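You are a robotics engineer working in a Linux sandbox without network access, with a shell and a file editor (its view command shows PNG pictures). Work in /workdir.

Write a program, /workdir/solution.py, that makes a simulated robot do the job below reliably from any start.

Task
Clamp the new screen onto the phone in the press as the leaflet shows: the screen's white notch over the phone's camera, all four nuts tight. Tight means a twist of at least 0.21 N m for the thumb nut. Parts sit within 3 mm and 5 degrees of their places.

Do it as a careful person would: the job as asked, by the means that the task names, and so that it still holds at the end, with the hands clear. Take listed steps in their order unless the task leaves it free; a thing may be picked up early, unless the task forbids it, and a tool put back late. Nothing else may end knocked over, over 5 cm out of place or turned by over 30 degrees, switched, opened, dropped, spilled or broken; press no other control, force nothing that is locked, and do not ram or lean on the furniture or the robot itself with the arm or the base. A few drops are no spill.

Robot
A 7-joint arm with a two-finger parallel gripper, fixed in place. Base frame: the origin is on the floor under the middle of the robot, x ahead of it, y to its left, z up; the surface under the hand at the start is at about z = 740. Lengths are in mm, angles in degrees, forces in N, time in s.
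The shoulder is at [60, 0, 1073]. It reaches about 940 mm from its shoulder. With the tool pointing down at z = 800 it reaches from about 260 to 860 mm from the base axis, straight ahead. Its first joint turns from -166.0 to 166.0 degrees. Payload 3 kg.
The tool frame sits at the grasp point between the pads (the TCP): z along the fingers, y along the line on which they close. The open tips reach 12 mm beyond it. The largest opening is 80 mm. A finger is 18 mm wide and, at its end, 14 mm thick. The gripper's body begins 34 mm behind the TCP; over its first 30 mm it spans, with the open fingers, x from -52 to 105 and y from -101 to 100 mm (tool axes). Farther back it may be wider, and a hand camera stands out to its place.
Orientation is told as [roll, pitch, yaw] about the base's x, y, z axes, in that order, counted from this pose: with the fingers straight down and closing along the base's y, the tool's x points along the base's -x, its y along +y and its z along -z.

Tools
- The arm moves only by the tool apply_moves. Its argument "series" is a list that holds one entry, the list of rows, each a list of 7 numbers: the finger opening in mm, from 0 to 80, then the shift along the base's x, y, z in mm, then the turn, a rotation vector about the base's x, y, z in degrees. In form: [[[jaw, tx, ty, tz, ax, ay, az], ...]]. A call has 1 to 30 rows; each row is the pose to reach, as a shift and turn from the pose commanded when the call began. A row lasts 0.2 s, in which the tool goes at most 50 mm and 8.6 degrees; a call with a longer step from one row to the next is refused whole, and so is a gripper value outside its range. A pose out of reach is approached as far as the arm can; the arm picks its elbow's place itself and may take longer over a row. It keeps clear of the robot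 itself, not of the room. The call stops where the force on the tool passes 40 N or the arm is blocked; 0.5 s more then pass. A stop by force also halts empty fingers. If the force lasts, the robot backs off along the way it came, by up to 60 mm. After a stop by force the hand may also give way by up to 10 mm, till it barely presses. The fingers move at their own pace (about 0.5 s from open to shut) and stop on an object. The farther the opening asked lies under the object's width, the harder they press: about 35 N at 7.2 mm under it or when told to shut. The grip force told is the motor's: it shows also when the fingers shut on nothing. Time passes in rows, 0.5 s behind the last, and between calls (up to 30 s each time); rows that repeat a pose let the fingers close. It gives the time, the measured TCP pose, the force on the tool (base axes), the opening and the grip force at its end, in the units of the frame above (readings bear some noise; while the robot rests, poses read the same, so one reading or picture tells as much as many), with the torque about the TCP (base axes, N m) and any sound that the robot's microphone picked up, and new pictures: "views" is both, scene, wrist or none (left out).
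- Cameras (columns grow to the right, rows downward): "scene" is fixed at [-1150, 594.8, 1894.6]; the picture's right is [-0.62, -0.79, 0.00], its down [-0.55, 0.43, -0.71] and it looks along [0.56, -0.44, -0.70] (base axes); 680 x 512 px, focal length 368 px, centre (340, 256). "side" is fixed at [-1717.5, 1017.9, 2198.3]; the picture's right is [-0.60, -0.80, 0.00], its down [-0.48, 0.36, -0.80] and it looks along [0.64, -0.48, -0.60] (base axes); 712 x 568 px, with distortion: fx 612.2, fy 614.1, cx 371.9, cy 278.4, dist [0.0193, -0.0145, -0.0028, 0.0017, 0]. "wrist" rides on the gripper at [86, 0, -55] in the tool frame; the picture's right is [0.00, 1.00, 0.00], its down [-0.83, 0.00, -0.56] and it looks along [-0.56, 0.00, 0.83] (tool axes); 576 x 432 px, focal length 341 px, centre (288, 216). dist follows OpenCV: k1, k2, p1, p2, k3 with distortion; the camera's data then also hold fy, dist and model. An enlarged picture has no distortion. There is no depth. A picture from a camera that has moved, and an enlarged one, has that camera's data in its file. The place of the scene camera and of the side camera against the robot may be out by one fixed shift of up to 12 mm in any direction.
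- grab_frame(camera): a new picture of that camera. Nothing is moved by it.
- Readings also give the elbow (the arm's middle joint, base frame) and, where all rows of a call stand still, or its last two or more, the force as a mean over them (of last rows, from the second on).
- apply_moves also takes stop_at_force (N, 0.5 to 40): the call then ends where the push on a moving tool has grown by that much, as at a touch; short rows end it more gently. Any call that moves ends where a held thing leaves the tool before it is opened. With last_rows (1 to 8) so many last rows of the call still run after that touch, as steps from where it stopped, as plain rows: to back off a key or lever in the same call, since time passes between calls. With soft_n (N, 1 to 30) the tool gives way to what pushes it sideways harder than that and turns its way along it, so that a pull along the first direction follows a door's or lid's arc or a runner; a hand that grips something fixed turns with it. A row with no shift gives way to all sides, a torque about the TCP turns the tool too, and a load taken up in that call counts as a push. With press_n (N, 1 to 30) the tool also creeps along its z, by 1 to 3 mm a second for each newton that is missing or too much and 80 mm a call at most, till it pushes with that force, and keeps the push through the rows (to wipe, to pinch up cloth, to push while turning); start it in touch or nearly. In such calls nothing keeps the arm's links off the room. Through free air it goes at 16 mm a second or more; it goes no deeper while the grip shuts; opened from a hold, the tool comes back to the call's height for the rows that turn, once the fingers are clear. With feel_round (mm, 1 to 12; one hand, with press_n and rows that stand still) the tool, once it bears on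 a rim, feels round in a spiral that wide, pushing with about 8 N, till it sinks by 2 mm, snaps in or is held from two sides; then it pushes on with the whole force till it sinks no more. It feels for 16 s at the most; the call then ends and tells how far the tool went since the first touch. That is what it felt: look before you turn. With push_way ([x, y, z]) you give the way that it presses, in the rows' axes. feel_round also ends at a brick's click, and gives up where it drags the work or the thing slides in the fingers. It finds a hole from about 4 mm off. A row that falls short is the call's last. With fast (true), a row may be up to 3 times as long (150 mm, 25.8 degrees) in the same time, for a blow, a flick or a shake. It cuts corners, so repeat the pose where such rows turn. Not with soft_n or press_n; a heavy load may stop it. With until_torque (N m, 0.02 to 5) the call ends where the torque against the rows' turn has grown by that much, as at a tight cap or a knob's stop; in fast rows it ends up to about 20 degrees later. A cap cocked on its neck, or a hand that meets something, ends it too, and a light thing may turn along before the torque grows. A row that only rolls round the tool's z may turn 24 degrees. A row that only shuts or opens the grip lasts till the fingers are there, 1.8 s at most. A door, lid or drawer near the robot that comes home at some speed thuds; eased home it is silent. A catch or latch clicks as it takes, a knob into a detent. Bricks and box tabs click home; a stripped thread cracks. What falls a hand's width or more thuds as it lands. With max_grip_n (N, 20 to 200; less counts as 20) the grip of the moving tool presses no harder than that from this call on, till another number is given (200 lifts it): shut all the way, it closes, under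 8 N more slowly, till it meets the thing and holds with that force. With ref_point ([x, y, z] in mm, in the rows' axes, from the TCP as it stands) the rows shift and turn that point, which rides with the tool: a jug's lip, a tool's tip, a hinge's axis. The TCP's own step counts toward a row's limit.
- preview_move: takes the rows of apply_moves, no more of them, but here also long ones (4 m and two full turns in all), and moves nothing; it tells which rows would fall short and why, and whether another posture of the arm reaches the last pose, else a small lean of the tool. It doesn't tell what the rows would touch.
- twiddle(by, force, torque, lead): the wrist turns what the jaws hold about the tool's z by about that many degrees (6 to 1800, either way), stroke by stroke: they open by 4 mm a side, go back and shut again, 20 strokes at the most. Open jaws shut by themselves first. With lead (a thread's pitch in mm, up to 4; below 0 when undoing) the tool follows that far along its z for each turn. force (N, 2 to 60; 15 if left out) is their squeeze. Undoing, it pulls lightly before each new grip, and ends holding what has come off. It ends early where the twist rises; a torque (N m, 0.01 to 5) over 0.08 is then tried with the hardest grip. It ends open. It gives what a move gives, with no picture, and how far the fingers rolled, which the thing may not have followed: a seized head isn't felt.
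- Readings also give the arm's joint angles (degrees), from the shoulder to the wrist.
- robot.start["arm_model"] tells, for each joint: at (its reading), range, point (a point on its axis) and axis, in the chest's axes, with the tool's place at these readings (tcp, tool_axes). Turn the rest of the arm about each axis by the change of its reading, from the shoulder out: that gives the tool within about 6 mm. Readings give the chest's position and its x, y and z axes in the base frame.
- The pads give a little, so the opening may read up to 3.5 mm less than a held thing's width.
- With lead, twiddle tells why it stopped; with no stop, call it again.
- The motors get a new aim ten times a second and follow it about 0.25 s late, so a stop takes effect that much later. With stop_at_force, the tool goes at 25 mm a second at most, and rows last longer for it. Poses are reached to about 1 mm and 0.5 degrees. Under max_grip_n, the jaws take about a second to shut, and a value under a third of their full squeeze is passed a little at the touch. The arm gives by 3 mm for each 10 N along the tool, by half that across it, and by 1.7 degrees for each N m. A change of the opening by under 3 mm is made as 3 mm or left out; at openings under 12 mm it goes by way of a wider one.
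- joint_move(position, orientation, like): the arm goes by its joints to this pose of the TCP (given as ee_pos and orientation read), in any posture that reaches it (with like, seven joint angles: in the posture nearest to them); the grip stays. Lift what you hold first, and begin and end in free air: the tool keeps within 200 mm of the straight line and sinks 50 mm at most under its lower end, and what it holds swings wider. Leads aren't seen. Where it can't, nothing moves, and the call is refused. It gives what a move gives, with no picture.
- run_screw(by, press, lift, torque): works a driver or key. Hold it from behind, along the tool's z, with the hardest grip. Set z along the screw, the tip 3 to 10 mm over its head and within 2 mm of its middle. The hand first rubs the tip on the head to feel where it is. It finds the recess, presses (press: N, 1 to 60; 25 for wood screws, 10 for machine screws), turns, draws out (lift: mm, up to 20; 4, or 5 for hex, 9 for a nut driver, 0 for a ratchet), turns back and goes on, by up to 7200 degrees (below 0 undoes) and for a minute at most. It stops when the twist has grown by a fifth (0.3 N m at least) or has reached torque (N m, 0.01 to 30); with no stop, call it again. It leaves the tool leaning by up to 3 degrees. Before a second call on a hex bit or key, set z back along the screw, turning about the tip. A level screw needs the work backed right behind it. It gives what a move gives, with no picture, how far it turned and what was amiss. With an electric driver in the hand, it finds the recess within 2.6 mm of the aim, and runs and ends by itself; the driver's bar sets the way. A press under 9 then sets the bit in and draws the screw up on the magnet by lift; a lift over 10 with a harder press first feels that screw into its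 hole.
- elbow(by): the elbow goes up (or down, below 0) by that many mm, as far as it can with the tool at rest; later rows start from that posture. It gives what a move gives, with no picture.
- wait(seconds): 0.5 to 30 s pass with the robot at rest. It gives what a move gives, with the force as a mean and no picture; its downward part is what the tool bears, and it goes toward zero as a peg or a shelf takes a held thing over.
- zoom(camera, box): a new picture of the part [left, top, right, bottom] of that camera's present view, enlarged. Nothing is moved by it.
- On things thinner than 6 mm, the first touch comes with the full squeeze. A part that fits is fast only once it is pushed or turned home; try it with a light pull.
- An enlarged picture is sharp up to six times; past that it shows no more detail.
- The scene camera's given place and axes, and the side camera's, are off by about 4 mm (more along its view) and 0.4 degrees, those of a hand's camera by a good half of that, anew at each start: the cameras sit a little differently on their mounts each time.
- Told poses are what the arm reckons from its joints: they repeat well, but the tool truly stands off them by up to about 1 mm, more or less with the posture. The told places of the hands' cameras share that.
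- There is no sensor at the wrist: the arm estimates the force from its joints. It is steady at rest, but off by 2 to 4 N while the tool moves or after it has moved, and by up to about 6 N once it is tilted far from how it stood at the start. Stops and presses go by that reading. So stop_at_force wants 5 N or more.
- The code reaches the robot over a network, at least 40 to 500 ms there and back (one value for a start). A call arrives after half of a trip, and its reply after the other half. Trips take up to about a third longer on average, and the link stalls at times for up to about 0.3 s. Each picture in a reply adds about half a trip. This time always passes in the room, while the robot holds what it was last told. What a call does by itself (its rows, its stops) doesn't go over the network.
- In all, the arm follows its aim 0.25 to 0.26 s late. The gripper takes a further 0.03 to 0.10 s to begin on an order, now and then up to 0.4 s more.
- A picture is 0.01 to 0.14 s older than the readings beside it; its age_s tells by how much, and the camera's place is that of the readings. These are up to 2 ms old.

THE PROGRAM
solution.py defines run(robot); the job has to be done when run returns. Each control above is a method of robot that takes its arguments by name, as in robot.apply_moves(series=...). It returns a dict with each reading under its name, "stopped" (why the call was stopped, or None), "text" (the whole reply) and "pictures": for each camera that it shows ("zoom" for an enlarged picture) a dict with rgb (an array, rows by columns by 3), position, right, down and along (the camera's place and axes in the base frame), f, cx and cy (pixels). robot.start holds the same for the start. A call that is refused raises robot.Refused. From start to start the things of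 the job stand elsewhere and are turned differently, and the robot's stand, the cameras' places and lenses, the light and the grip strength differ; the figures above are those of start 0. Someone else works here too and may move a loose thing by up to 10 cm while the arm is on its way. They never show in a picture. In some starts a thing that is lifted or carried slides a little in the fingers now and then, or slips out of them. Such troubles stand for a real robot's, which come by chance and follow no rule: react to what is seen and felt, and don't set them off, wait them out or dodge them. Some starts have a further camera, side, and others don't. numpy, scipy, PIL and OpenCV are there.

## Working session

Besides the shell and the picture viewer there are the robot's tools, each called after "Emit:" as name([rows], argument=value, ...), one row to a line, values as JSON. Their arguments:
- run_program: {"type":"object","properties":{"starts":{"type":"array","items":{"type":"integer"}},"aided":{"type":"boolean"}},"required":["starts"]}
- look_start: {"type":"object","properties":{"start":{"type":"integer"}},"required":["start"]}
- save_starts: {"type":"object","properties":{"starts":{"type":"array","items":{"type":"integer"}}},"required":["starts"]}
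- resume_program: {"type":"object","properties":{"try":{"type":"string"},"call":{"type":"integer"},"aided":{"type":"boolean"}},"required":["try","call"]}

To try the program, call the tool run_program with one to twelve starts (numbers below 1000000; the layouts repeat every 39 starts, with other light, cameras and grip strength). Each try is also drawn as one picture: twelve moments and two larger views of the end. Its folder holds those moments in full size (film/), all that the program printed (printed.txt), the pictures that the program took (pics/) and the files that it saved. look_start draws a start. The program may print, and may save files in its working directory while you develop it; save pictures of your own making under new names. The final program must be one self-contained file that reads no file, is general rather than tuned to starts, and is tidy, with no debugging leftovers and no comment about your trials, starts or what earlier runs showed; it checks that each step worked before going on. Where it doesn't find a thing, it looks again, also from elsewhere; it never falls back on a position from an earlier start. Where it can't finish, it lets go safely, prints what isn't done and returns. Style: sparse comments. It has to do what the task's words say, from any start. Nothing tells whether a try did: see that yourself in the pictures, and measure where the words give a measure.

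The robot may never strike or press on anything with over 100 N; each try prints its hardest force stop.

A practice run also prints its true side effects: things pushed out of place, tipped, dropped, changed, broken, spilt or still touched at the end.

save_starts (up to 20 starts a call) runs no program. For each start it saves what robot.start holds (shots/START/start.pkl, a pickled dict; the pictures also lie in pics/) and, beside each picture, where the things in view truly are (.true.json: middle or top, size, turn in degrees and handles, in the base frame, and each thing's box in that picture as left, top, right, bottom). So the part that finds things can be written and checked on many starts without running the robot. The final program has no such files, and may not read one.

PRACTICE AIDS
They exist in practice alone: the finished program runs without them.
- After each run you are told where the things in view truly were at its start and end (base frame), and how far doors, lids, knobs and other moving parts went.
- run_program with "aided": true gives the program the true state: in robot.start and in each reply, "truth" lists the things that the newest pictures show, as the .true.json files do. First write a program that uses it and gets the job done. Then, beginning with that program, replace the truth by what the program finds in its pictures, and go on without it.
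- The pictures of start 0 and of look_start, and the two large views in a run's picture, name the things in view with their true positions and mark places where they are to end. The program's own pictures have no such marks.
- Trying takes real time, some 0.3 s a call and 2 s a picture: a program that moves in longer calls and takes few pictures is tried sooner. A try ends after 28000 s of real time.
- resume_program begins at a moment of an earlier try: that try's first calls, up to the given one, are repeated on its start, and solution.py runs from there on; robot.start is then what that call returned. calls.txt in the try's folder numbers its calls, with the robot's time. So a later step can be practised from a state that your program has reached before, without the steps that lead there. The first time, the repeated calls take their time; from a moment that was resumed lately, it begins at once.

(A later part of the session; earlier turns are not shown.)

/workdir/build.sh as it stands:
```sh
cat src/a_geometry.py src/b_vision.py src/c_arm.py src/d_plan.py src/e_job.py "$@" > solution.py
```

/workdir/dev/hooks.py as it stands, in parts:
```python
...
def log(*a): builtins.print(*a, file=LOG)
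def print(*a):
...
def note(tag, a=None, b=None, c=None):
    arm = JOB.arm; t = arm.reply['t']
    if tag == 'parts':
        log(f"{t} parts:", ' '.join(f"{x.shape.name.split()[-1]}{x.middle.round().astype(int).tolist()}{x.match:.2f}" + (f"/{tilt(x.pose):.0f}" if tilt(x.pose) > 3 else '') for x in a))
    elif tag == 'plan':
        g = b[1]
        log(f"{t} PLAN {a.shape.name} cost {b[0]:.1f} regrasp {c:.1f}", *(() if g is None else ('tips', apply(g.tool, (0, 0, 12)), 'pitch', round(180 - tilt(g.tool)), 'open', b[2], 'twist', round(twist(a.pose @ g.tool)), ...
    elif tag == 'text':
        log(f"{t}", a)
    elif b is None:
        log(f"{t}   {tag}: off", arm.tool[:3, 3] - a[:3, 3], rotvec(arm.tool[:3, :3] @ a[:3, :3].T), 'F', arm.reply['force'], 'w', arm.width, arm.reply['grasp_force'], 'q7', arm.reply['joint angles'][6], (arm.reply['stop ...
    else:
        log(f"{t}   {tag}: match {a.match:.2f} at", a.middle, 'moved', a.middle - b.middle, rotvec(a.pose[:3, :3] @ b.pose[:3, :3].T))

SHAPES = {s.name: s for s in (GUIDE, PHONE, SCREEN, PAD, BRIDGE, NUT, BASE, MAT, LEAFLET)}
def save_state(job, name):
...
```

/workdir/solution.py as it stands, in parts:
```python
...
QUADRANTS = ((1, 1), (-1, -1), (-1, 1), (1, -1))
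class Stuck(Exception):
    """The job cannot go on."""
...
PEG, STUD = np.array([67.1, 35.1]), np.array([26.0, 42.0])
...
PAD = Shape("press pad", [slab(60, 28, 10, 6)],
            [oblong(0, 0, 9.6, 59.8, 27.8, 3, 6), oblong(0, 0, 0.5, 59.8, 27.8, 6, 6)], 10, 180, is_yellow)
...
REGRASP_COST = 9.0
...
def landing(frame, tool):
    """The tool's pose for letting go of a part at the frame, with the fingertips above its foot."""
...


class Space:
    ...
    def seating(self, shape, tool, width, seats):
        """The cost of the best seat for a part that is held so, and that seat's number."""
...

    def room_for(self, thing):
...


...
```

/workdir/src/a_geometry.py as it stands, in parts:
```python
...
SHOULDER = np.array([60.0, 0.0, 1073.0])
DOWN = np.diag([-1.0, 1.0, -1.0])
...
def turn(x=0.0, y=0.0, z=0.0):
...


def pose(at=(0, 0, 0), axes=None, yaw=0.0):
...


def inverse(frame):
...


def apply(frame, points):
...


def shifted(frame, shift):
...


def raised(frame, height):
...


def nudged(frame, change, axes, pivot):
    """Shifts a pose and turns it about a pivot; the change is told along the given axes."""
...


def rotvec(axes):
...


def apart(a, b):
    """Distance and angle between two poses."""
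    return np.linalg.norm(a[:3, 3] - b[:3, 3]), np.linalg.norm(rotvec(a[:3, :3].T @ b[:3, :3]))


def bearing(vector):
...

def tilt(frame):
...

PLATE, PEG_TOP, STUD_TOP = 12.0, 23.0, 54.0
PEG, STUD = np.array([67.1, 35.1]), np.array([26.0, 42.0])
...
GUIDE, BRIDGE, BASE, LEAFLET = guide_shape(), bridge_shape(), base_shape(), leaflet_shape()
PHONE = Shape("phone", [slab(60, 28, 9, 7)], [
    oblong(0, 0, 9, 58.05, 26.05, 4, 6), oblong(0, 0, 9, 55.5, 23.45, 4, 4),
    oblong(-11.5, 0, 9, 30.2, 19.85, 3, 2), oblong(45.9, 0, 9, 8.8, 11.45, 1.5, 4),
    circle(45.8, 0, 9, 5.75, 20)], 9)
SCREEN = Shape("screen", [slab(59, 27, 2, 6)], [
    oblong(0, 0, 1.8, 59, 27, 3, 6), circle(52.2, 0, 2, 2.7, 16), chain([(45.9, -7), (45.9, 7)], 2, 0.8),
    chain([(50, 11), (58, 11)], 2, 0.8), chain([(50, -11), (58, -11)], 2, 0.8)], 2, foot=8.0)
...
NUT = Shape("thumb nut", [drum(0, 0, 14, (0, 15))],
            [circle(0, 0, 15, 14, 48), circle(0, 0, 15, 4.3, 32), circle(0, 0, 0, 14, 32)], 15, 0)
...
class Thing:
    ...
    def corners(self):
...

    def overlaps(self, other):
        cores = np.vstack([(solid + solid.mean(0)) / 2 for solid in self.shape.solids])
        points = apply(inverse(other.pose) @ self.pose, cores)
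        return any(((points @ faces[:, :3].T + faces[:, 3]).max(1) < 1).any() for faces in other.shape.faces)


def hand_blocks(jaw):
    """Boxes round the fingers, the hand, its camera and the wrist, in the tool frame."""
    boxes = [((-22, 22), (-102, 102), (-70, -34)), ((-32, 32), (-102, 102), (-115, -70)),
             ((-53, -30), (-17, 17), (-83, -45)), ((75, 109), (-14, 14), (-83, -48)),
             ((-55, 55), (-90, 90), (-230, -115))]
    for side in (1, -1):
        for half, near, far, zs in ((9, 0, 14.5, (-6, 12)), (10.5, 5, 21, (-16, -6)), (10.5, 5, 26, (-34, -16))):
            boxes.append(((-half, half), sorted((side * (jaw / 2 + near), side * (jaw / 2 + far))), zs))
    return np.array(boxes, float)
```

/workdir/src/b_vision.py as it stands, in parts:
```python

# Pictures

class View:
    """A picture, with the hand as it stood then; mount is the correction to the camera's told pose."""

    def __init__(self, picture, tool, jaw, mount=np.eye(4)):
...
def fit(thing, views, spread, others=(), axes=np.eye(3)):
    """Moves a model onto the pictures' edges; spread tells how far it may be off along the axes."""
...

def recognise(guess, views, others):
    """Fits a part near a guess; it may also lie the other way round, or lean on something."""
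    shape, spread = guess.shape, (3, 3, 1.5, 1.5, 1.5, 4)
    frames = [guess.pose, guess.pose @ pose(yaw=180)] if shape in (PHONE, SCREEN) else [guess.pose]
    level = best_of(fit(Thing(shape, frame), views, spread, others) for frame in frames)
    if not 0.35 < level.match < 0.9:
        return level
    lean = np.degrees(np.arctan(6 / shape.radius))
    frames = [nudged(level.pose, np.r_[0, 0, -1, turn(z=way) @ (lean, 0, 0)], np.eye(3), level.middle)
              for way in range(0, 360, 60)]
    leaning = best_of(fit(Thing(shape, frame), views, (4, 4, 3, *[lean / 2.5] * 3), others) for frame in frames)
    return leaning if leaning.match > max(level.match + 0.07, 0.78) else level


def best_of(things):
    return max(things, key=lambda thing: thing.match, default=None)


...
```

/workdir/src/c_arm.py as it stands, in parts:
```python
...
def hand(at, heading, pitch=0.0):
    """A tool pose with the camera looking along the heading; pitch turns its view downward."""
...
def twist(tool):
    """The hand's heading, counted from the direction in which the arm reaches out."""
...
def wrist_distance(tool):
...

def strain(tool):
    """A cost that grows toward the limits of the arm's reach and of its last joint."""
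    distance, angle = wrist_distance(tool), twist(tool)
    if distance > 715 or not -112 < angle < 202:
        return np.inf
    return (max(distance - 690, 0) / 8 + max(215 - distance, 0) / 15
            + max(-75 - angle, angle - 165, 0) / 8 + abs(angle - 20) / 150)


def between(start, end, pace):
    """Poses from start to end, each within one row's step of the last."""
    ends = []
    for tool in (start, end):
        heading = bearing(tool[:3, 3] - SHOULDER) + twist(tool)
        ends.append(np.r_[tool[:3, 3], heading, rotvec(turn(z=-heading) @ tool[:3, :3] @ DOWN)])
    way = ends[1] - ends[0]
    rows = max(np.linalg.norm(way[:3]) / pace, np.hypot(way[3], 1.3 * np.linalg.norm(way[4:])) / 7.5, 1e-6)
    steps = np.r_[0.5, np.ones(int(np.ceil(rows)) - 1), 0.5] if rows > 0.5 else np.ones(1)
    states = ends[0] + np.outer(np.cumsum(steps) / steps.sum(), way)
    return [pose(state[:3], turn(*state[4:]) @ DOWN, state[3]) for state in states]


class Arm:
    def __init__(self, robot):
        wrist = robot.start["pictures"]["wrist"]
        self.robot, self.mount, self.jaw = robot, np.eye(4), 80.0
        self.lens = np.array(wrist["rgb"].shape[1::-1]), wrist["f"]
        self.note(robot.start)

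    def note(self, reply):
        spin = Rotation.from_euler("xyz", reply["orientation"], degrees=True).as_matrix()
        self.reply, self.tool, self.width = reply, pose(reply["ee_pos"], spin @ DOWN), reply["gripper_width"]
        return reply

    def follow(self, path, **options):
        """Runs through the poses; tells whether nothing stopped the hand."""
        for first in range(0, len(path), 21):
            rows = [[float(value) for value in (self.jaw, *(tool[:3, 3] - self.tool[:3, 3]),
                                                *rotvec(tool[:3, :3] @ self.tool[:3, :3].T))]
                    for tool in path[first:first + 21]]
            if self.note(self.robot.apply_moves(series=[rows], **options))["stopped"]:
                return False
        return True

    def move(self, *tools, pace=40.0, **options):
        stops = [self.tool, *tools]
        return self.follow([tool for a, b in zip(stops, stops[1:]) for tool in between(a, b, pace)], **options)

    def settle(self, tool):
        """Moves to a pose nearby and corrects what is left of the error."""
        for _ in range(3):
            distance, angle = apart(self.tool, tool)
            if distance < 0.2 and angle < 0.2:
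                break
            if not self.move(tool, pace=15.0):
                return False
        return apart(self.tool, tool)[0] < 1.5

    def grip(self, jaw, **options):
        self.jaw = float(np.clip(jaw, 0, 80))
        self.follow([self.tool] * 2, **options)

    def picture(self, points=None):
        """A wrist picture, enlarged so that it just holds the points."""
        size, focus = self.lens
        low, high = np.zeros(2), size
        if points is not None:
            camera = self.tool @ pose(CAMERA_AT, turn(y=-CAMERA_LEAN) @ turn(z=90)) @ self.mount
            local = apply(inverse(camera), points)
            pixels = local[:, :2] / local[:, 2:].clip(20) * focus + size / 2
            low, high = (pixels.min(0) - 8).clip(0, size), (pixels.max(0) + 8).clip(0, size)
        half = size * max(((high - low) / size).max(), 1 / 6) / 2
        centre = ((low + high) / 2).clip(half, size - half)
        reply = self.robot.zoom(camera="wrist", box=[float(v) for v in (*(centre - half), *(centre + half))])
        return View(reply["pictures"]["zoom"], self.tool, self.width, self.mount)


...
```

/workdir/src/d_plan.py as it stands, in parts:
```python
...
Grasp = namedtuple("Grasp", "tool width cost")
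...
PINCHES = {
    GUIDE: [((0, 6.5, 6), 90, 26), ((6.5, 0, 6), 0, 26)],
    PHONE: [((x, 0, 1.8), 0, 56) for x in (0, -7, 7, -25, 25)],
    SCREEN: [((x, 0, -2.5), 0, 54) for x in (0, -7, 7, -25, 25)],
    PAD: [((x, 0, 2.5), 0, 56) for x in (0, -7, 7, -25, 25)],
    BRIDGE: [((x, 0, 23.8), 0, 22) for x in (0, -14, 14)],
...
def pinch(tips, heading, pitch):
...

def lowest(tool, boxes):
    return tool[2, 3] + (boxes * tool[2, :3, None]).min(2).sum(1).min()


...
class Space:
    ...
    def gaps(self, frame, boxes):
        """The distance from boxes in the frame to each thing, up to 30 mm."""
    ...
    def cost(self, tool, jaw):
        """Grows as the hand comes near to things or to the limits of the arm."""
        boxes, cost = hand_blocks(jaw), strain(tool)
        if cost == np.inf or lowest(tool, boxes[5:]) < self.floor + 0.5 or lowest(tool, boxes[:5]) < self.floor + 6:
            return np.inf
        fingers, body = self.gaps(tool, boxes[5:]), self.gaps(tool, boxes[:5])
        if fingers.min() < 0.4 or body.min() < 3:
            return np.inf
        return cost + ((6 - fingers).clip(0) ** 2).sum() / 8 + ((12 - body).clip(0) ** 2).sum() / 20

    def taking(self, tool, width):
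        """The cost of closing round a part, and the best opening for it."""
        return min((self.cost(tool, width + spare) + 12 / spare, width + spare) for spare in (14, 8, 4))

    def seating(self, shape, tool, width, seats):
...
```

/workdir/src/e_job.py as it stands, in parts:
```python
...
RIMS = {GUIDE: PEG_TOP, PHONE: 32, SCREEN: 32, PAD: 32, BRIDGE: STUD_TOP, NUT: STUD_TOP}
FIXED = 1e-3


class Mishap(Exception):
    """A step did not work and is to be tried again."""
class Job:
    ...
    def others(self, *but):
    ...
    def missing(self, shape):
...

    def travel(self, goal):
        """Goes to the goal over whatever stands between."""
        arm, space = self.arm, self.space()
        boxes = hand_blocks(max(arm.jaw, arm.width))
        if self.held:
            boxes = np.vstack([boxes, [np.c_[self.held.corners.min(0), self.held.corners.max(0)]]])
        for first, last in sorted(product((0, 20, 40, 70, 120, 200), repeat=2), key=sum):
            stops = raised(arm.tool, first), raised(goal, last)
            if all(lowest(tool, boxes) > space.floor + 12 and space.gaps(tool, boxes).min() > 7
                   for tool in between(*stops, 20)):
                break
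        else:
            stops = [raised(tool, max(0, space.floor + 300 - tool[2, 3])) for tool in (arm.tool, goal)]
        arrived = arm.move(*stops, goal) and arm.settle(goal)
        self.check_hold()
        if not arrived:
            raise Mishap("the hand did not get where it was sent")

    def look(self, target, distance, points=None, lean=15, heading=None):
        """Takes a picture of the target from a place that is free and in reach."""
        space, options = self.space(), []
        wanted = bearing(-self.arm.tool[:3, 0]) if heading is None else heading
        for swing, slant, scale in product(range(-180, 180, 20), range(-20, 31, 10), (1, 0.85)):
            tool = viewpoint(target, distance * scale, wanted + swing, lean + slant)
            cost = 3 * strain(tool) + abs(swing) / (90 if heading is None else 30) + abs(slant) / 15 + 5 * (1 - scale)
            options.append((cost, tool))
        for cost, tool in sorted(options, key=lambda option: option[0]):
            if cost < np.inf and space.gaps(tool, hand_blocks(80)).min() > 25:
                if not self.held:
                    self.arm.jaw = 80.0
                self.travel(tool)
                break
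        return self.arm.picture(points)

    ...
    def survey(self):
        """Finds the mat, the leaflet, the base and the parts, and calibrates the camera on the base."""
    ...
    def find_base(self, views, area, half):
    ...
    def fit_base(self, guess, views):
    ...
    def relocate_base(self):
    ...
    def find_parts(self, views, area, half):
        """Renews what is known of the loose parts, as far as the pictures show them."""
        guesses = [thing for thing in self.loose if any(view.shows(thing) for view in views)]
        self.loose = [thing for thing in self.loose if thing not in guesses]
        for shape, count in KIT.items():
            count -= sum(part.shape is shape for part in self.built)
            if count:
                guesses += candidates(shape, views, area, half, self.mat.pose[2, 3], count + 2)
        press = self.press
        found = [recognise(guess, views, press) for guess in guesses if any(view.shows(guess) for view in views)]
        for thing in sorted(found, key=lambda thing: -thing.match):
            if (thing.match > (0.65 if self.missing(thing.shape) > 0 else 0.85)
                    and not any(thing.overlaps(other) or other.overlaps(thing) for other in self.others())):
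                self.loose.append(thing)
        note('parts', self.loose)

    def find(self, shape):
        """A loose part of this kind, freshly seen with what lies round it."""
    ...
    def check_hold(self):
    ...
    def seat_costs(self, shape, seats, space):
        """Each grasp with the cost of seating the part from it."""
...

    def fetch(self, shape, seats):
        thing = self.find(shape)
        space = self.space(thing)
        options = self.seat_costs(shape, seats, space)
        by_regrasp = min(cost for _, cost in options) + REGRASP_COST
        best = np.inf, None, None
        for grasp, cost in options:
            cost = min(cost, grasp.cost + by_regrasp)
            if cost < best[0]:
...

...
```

```bash
cd /workdir; python3 - <<'E'
p='src/c_arm.py'; s=open(p).read()
a=s.index('def strain(tool):'); b=s.index('def between(')
s=s[:a]+'''def strain(tool):
    """A cost that grows toward the limits of the arm's reach and of its last joint."""
    distance, angle = wrist_distance(tool), twist(tool)
    if not (208 < distance < 715 and -112 < angle < 202):
        return np.inf
    return (max(distance - 690, 235 - distance, 0) / 8
            + max(-75 - angle, angle - 165, 0) / 8 + abs(angle - 20) / 150)


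'''+s[b:]
a=s.index('class Arm:'); b=s.index('    def picture(')
s=s[:a]+'''class Arm:
    """Moves to absolute poses; aim is the pose commanded last, tool the one measured."""

    def __init__(self, robot):
        wrist = robot.start["pictures"]["wrist"]
        self.robot, self.mount, self.jaw = robot, np.eye(4), 80.0
        self.lens = np.array(wrist["rgb"].shape[1::-1]), wrist["f"]
        self.note(robot.start)

    def note(self, reply, aim=None):
        spin = Rotation.from_euler("xyz", reply["orientation"], degrees=True).as_matrix()
        self.reply, self.tool, self.width = reply, pose(reply["ee_pos"], spin @ DOWN), reply["gripper_width"]
        if aim is None or max(apart(aim, self.tool)) > 2:
            aim = self.tool
        self.aim = nudged(aim, 0.15 * change_to(self.tool, aim), np.eye(3), aim[:3, 3])

    def follow(self, path, **options):
        """Runs through the poses; tells whether nothing stopped the hand."""
        for first in range(0, len(path), 21):
            part = path[first:first + 21]
            rows = [[self.jaw, *change_to(tool, self.aim).tolist()] for tool in part]
            reply = self.robot.apply_moves(series=[rows], **options)
            if reply["stopped"]:
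                self.note(reply, raised(part[-1], reply["ee_pos"][2] - part[-1][2, 3]))
                return False
            self.note(reply, part[-1])
        return True

    def move(self, *tools, pace=40.0, **options):
        stops = [self.aim, *tools]
        return self.follow([tool for a, b in zip(stops, stops[1:]) for tool in between(a, b, pace)], **options)

    def creep(self, tool):
        """Moves slowly and stops at a touch."""
        return self.move(tool, pace=2.5, stop_at_force=9)

    def grip(self, jaw):
        self.jaw = float(np.clip(jaw, 0, 80))
        self.follow([self.aim] * 2)

    def twiddle(self, angle, torque):
        """Turns a nut; tells whether the twist rose to the torque."""
        self.note(self.robot.twiddle(by=angle, force=15, torque=torque, lead=float(np.sign(angle)) * THREAD_PITCH))
        self.jaw = self.width
        note('text', ' | '.join(l for l in self.reply['text'].split('\\n') if l.split(':')[0] not in ('t', 'elbow', 'chest position', 'chest axes', 'force', 'grasp_force', 'joint angles', 'mean force')))
        return "twist" in (self.reply["stopped"] or "")

'''+s[b:]
s=s.replace('''        return View(reply["pictures"]["zoom"]''','''        note('zoom', reply)
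        return View(reply["pictures"]["zoom"]''')
open(p,'w').write(s)

p='src/a_geometry.py'; s=open(p).read()
s=s.replace('''def apart(a, b):
    """Distance and angle between two poses."""
    return np.linalg.norm(a[:3, 3] - b[:3, 3]), np.linalg.norm(rotvec(a[:3, :3].T @ b[:3, :3]))
''','''def change_to(end, start):
    """The shift and the rotation vector that lead from one pose to another."""
    return np.r_[end[:3, 3] - start[:3, 3], rotvec(end[:3, :3] @ start[:3, :3].T)]


def apart(a, b):
    """Distance and angle between two poses."""
    return np.linalg.norm(change_to(a, b).reshape(2, 3), axis=1)
''')
s=s.replace('''PLATE, PEG_TOP, STUD_TOP = 12.0, 23.0, 54.0''','''PLATE, PEG_TOP, STUD_TOP, THREAD_PITCH = 12.0, 23.0, 54.0, 1.25''')
a=s.index('    def overlaps(self'); b=s.index('def hand_blocks')
s=s[:a]+'''    def overlaps(self, other, margin):
        cores = np.vstack([0.75 * solid + 0.25 * solid.mean(0) for solid in self.shape.solids]
                          + [solid.mean(0) for solid in self.shape.solids if margin > 0])
        points = apply(inverse(other.pose) @ self.pose, cores)
        return any(((points @ faces[:, :3].T + faces[:, 3]).max(1) < margin).any() for faces in other.shape.faces)


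'''+s[b:]
open(p,'w').write(s)

p='src/b_vision.py'; s=open(p).read()
a=s.index('def recognise('); b=s.index('def best_of(')
s=s[:a]+'''def recognise(guess, views, others):
    """Fits a part near a guess; it may also lie the other way round, or lean on something."""
    shape = guess.shape
    flat = pose(guess.middle, yaw=bearing(guess.pose[:3, 0])) @ pose(-shape.middle)
    frames = [flat, flat @ pose(yaw=180)] if shape in (PHONE, SCREEN) else [flat]
    level = best_of(fit(Thing(shape, frame), views, (3, 3, 1.5, FIXED, FIXED, 4), others) for frame in frames)
    if level.match > 0.92 or max(level.match, tilt(guess.pose)) < 0.35:
        return level
    lean = np.degrees(np.arctan(6 / shape.radius))
    frames = [nudged(level.pose, np.r_[0, 0, -1, turn(z=way) @ (lean, 0, 0)], np.eye(3), level.middle)
              for way in range(0, 360, 60)]
    leaning = best_of(fit(Thing(shape, frame), views, (4, 4, 3, *[lean / 2.5] * 3), others)
                      for frame in [guess.pose] + frames)
    return leaning if leaning.match > max(level.match + 0.07, 0.75) else level


'''+s[b:]
s=s.replace('''# Pictures
''','''# Pictures

FIXED = 1e-3  # as a spread: this coordinate is known

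''',1)
open(p,'w').write(s)

p='src/d_plan.py'; s=open(p).read()
s=s.replace('''def lowest(tool, boxes):''','''def far_grasps(shape):
    """Askew and far off centre: good enough to slide a long part nearer."""
    (tips, _, width), length = PINCHES[shape][0], shape.corners[-1, 0]
    if shape is GUIDE or shape is NUT:
        return
    for x, skew, flip, pitch in product((-0.65, 0, 0.65), range(-24, 25, 8), (0, 180), range(-48, 49, 8)):
        slant = np.radians(abs(skew))
        yield Grasp(pinch(np.add(tips, (x * length, 0, 0)), skew + flip, pitch),
                    width / np.cos(slant) + 18 * np.tan(slant), abs(skew) / 6 + abs(pitch) / 16)


def lowest(tool, boxes):''')
s=s.replace('''boxes, cost = hand_blocks(jaw), strain(tool)''','''boxes, cost = hand_blocks(jaw), max(strain(tool), strain(raised(tool, 50)))''')
s=s.replace('''        return min((self.cost(tool, width + spare) + 12 / spare, width + spare) for spare in (14, 8, 4))
''','''        openings = {min(width + spare, 80) for spare in (14, 8, 4)}
        return min((self.cost(tool, jaw) + 12 / (jaw - width), jaw) for jaw in openings)

    def best_grasp(self, thing, options):
        """Of the grasps, each with a cost so far, the cheapest and its opening; or None."""
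        least, best = np.inf, None
        for grasp, cost in sorted(options, key=lambda option: option[1]):
            if cost >= least:
                break
            extra, opening = self.taking(thing.pose @ grasp.tool, grasp.width)
            if cost + extra < least:
                least, best = cost + extra, (grasp, opening)
        note('plan', thing, best, least)
        return best
''')
open(p,'w').write(s)

p='src/e_job.py'; s=open(p).read()
s=s.replace("FIXED = 1e-3\n","NUT_SEAT = PLATE + BRIDGE.height\nSNUG, TIGHT = 0.15, 0.33  # N m\n")
a=s.index('    def travel('); b=s.index('    def look(')
s=s[:a]+'''    def travel(self, goal):
        """Goes to the goal over whatever stands between."""
        arm, space = self.arm, self.space()
        boxes = hand_blocks(max(arm.jaw, arm.width))
        if self.held:
            boxes = np.vstack([boxes, [np.c_[self.held.corners.min(0), self.held.corners.max(0)]]])
        lifts = (0, 20, 40, 70, 120, 200)
        for first, last, detour in sorted(product(lifts, lifts, (0, 80, -80)), key=lambda way: np.abs(way).sum()):
            path = between(raised(arm.aim, first), raised(goal, last), 40)
            path = [shifted(tool, turn(z=bearing(tool[:3, 3] - SHOULDER)) @ (detour * np.sin(phase), 0, 0))
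                    for tool, phase in zip(path, np.linspace(0, np.pi, len(path)))]
            if all(205 < wrist_distance(tool) < 718 and lowest(tool, boxes) > space.floor + 12
                   and space.gaps(tool, boxes).min() > 7 for tool in path):
                break
        else:
            first = max(0, space.floor + 330 - arm.aim[2, 3])
            path = [raised(goal, max(0, space.floor + 330 - goal[2, 3]))]
            note('text', 'NO FREE PATH')
        moved = arm.move(raised(arm.aim, first), *path, goal, pace=90.0)
        self.check_hold()
        if not moved or max(apart(arm.tool, goal)) > 4:
            note('short', goal)
            raise Mishap("the hand did not get where it was sent")

'''+s[b:]
open(p,'w').write(s)
E
```

```text
(no output)
```

```bash
cd /workdir; python3 - <<'E'
p='src/c_arm.py'; s=open(p).read()
s=s.replace('''class Arm:''','''def route(stops, pace=40.0):
    return [tool for start, end in zip(stops, stops[1:]) for tool in between(start, end, pace)]


class Arm:''')
s=s.replace('''        stops = [self.aim, *tools]
        return self.follow([tool for a, b in zip(stops, stops[1:]) for tool in between(a, b, pace)], **options)
''','''        return self.follow(route([self.aim, *tools], pace), **options)
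''')
open(p,'w').write(s)

p='src/e_job.py'; s=open(p).read()
a=s.index('        lifts = (0, 20'); b=s.index('        self.check_hold()\n        if not moved')
s=s[:a]+'''        lifts = (0, 20, 40, 70, 120, 200)
        for first, last, detour in sorted(product(lifts, lifts, (0, 90, -90)), key=lambda way: np.abs(way).sum()):
            stops = [raised(arm.aim, first), raised(goal, last)]
            if detour:
                path = route(stops)
                middle = path[len(path) // 2]
                stops.insert(1, shifted(middle, turn(z=bearing(middle[:3, 3] - SHOULDER)) @ (detour, 0, 0)))
            if all(205 < wrist_distance(tool) < 718 and lowest(tool, boxes) > space.floor + 12
                   and space.gaps(tool, boxes).min() > 7 for tool in route(stops, 25)):
                break
        else:
            stops = [raised(tool, max(0, space.floor + 330 - tool[2, 3])) for tool in (arm.aim, goal)]
            note('text', 'NO FREE PATH')
        moved = arm.move(*stops, goal)
'''+s[b:]
s=s.replace('''            if (thing.match > (0.65 if self.missing(thing.shape) > 0 else 0.85)
                    and not any(thing.overlaps(other) or other.overlaps(thing) for other in self.others())):
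''','''            if (thing.match > (0.65 if self.missing(thing.shape) > 0 else 0.85)
                    and not any(thing.overlaps(other, 1) or other.overlaps(thing, 1) for other in self.loose)
                    and not any(thing.overlaps(other, -1) for other in press + [self.leaflet])):
''')
a=s.index('    def fetch(')
s=s[:a]+'''    def fetch(self, thing, seats):
        """Picks a part up, if possible so that it can be seated with the same grip."""
        shape, space = thing.shape, self.space(thing)
        options = self.seat_costs(shape, seats, space)
        by_regrasp = min(cost for _, cost in options) + REGRASP_COST
        best = space.best_grasp(thing, [(grasp, min(cost, grasp.cost + by_regrasp)) for grasp, cost in options])
        if not best:
            return self.slide_nearer(thing, space)
        self.take(thing, *best)
        self.loose.remove(thing)
        self.held, self.held_width = Thing(shape, inverse(self.arm.tool) @ thing.pose), self.arm.width
        self.arm.move(raised(self.arm.aim, 15), pace=8.0)
        self.check_hold()

    def slide_nearer(self, thing, space):
        best = space.best_grasp(thing, [(grasp, grasp.cost) for grasp in far_grasps(thing.shape)])
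        if not best:
            raise Stuck(f"there is no way to take the {thing.shape.name}")
        self.take(thing, *best)
        arm, inward = self.arm, bearing(SHOULDER - thing.middle)
        shifts = [turn(z=inward + swing) @ (length, 0, 0) for length in (50, 30) for swing in (0, -30, 30, -60, 60)]
        shift = max(shifts, key=lambda shift: min(12, space.room_for(Thing(thing.shape, shifted(thing.pose, shift))),
                                                  space.gaps(shifted(arm.aim, shift), hand_blocks(80)).min()))
        arm.move(shifted(raised(arm.aim, 0.5), shift), pace=5.0)
        thing.pose = shifted(thing.pose, shift)
        arm.grip(best[1])
        arm.move(raised(arm.aim, 50))

    def take(self, thing, grasp, opening):
        """Closes the fingers on a loose part."""
        arm = self.arm

        def above(height):
            tool = thing.pose @ grasp.tool
            return shifted(tool, height * ((0, 0, 1) - tool[2, 1] * tool[:3, 1]))

        arm.jaw = opening
        self.travel(above(50))
        seen = recognise(thing, [arm.picture(thing.corners)], self.others(thing))
        note('hover', seen, thing)
        distance, angle = apart(seen.pose, thing.pose)
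        if seen.match < 0.6:
            raise Mishap(f"the {thing.shape.name} is not where it was")
        thing.pose = seen.pose
        if distance > 8 or angle > 12:
            raise Mishap(f"the {thing.shape.name} lies differently")
        if arm.move(above(22), pace=15.0):
            arm.creep(above(0))
        note('down', above(0))
        if apart(arm.tool, above(0))[0] > 2.5:
            arm.move(above(50))
            raise Mishap(f"the fingers did not get round the {thing.shape.name}")
        arm.grip(0)
        note('gripped', above(0))
        if not PINCHES[thing.shape][0][2] - 4.5 < arm.width < grasp.width + 3:
            arm.grip(opening)
            arm.move(above(50))
            raise Mishap(f"the fingers missed the {thing.shape.name}")

    def measure_hold(self):
        """Sees how the part lies in the fingers."""
        arm = self.arm
        seen = guess = Thing(self.held.shape, arm.tool @ self.held.pose)
        view = arm.picture(guess.corners)
        for _ in range(2):
            seen = best_of(fit(seen, [view], spread, axes=arm.tool[:3, :3])
                           for spread in ((1, 1, 1, 1, 1, 1), (2, 2, 2, 3, 3, 3), (4, 1.5, 4, 1.5, 10, 1.5)))
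        note('held', seen, guess)
        if seen.match > 0.5:
            self.held.pose = inverse(arm.tool) @ seen.pose

    def let_go(self):
        arm = self.arm
        thing = Thing(self.held.shape, arm.tool @ self.held.pose)
        arm.grip(self.held_width + 8)
        self.held = None
        self.loose.append(thing)
        arm.move(raised(arm.aim, 15), pace=5.0)
        arm.move(raised(arm.aim, 40))
        return thing

    def park(self, seats):
        """Lays the held part down on a free spot of the mat, for a better grip."""
        arm, shape, space = self.arm, self.held.shape, self.space()
        tool = inverse(self.held.pose)
        spots = [Thing(shape, self.mat.pose @ pose((x, y, 0), yaw=yaw))
                 for x, y, yaw in product(range(-360, 361, 30), range(-120, 121, 30), range(0, 360, 30))]
        spots.sort(key=lambda spot: 40 * strain(spot.pose @ tool) + np.linalg.norm(spot.middle - arm.tool[:3, 3]) / 5)
        options = sorted(self.seat_costs(shape, seats, space), key=lambda option: option[1])[:4]
        for margin, spot in product((25, 8), spots):
            if (space.room_for(spot) > margin and space.cost(landing(spot.pose, tool), self.held_width + 8) < 75 / margin
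                    and any(space.taking(spot.pose @ grasp.tool, grasp.width)[0] < 75 / margin for grasp, _ in options)):
                break
        else:
            raise Stuck(f"there is no free spot for the {shape.name}")
        note('park', spot, spot)
        self.travel(raised(landing(spot.pose, tool), 25))
        self.measure_hold()
        arm.creep(landing(spot.pose, inverse(self.held.pose)))
        self.check_hold()
        self.let_go()

    def insert(self, seat):
        """Lowers the held part onto its seat, feeling about a little if it catches."""
        arm, shape = self.arm, self.held.shape

        def at(height):
            return raised(self.base.pose @ seat @ inverse(self.held.pose), height - seat[2, 3])

        self.travel(at(STUD_TOP + 10))
        self.measure_hold()
        base = self.fit_base(self.base, [arm.picture(self.base.corners)])
        note('base', base, self.base)
        if base.match < 0.58:
            self.relocate_base()
            raise Mishap("the press is not where it was")
        self.base = base
        goal = landing(base.pose @ seat, inverse(self.held.pose))
        if self.space().cost(goal, self.held_width + 6) == np.inf:
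            raise Mishap(f"the {shape.name} has moved in the fingers")
        for offset in ((0, 0, 0), (0.4, 0.4, 0), (-0.4, -0.4, 0), (0.4, -0.4, 0), (-0.4, 0.4, 0)):
            offset = base.pose[:3, :3] @ offset
            if arm.move(shifted(at(RIMS[shape] + 3), offset), pace=15.0):
                arm.creep(shifted(raised(goal, -1.5 * (shape is not SCREEN)), offset))
            note('seated', goal)
            self.check_hold()
            if arm.tool[2, 3] < goal[2, 3] + 1.5:
                return
        arm.move(at(STUD_TOP + 10))
        raise Mishap(f"the {shape.name} did not go in")

    def accept(self, thing, seats):
        """Counts a part as built in if it lies in one of the seats."""
        frame = inverse(self.base.pose) @ thing.pose
        for seat in seats:
            distance, angle = apart(frame, seat)
            if thing.shape is NUT:
                distance, angle = np.linalg.norm((frame - seat)[:3, 3] * (1, 1, 0.2)), tilt(frame) / 2
            if thing.match > 0.6 and distance < 2.8 and angle < 4:
                self.loose.remove(thing)
                self.built.append(Thing(thing.shape, seat))
                return True
        return False

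    def install(self, shape, seats):
        """Brings a part of this kind to one of the seats that are still free."""
        seats = [seat for seat in seats if not any(
            part.shape is shape and apart(part.pose, seat)[0] < 20 for part in self.built)]
        for _ in range(15):
            try:
                if not self.held:
                    thing = self.find(shape)
                    if self.accept(thing, seats):
                        return
                    self.fetch(thing, seats)
                    continue
                space = self.space()
                cost, number = space.seating(shape, inverse(self.held.pose), self.held_width,
                                             [self.base.pose @ seat for seat in seats])
                if cost > min(cost for _, cost in self.seat_costs(shape, seats, space)) + REGRASP_COST + 2:
                    self.park(seats)
                    continue
                self.insert(seats[number])
                if shape is NUT:
                    self.arm.twiddle(300, SNUG)
                thing = self.let_go()
                guess = Thing(shape, self.base.pose @ seats[number])
                seen = fit(guess, [self.arm.picture(guess.corners)], (2, 2, 2, 2, 2, 3), self.press)
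                note('check', seen, guess)
                thing.pose, thing.match = seen.pose, seen.match
                if self.accept(thing, seats):
                    return
            except Mishap as mishap:
                print(f"Trying again: {mishap}.")
        raise Stuck(f"the {shape.name} could not be put in its place")

    # The nuts

    def reach_round(self, nut):
        """Brings the open fingers round a nut on its stud; tells how far it is above the bridge."""
        arm = self.arm

        def above(frame, height):
            return hand(frame[:3, 3] + (0, 0, 16 + height), bearing(frame[:3, 3] - SHOULDER) + 130)

        arm.jaw = 38.0
        if apart(arm.aim, self.base.pose @ nut.pose)[0] < 30:
            arm.move(raised(arm.aim, 30))
        self.travel(above(self.base.pose @ nut.pose, 30))
        view = arm.picture(self.base.corners)
        if not self.find_base([view], self.base.pose, (60, 60)):
            self.relocate_base()
            raise Mishap("the press is not where it was")
        guess = Thing(NUT, self.base.pose @ nut.pose)
        seen = fit(guess, [view], (1.5, 1.5, 3, FIXED, FIXED, FIXED))
        note('nut', seen, guess)
        if seen.match < 0.55:
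            raise Mishap("the nut is not seen on its stud")
        nut.pose[2, 3] = seen.pose[2, 3] - self.base.pose[2, 3]
        if not arm.move(above(seen.pose, 0), pace=5.0, stop_at_force=12):
            raise Mishap("the fingers did not get round the nut")
        return nut.pose[2, 3] - NUT_SEAT

    def screw_down(self, nut):
        risen = False
        for _ in range(10):
            try:
                left = self.reach_round(nut)
                note('text', f'left {left:.2f}')
                if risen and left < 1.5:
                    return
                risen = self.arm.twiddle(1800, SNUG)
            except Mishap as mishap:
                print(f"Trying again: {mishap}.")
        raise Stuck("a nut does not run down its stud")

    def build(self):
        for _ in range(4):
            self.install(GUIDE, [pose((*(PEG - 6.5) * way, PLATE), yaw=bearing(way) - 45) for way in QUADRANTS])
        self.install(PHONE, self.phone_seats())
        self.install(SCREEN, [raised(self.built[-1].pose, PHONE.height)])
        self.install(PAD, [raised(self.built[-1].pose, SCREEN.height) @ pose(yaw=yaw) for yaw in (0, 180)])
        for _ in range(2):
            self.install(BRIDGE, [pose((x, 0, PLATE), yaw=yaw) for x in (-STUD[0], STUD[0]) for yaw in (90, -90)])
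        for _ in range(4):
            self.install(NUT, [pose((*STUD * way, STUD_TOP - 3), yaw=yaw) for way in QUADRANTS for yaw in range(0, 360, 40)])
            self.screw_down(self.built[-1])
            tighten_test(self, self.built[-1])
            return

    def phone_seats(self):
        """The ways round for the phone that let the wrist bring the screen the same way round."""
        seats = [pose((0, 0, PLATE), yaw=yaw) for yaw in (0, 180)]
        for screen in self.loose:
            if screen.shape is SCREEN:
                costs = [min(grasp.cost + strain(screen.pose @ grasp.tool) + strain(self.base.pose @ seat @ grasp.tool)
                             for grasp in grasps(SCREEN)) for seat in seats]
                return [seat for seat, cost in zip(seats, costs) if cost <= min(costs) + 2]
        return seats
'''
open(p,'w').write(s)

p='dev/hooks.py'; s=open(p).read()
a=s.index("    elif tag == 'plan':"); b=s.index("    elif tag == 'text':")
s=s[:a]+'''    elif tag == 'plan':
        g = b and b[0]
        log(f"{t} PLAN {a.shape.name} cost {c:.1f}", *(() if g is None else ('tips', apply(g.tool, (0, 0, 12)), 'pitch', round(180 - tilt(g.tool)), 'open', b[1], 'twist', round(twist(a.pose @ g.tool)), 'wd', round(wrist_distance(a.pose @ g.tool)))))
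    elif tag == 'zoom':
        global TRUTH, ZOOMS
        TRUTH = a.get('truth') or []; ZOOMS += 1
        if ZOOMS == 1: log(list(a))
'''+s[b:]
s=s.replace('''rotvec(a.pose[:3, :3] @ b.pose[:3, :3].T))
''','''rotvec(a.pose[:3, :3] @ b.pose[:3, :3].T), truth_of(a), f'#{ZOOMS}')
TRUTH, ZOOMS = [], 0
def truth_of(a):
    near = [x for x in TRUTH if a.shape.name.split()[-1] in x['name'] and np.linalg.norm(a.middle - x['centre']) < 25]
    return 'err %s yaw %d tilt %d' % (a.middle - near[0]['centre'], near[0]['yaw'], near[0]['tilt']) if near else ''
''')
open(p,'w').write(s)
E
cat > dev/h3.py <<'E'

def tighten_test(job, nut):
    for torque in (0.21, 0.21, 0.33, 0.33, 0.5, 0.9):
        job.arm.twiddle(45, torque); job.reach_round(nut)

def run(robot):
    job = Job(robot)
    try:
        job.survey(); log(job.arm.mount[:3, 3], job.base.pose[:3, 3])
        job.build()
    except Stuck as e:
        print('STUCK', e)
    save_state(job, 'end.pkl')
E
sh build.sh dev/hooks.py dev/h3.py; python3 -c "import solution"; rm -f log.txt; python3 -m pyflakes solution.py 2>/dev/null
```

```text
(no output)
```

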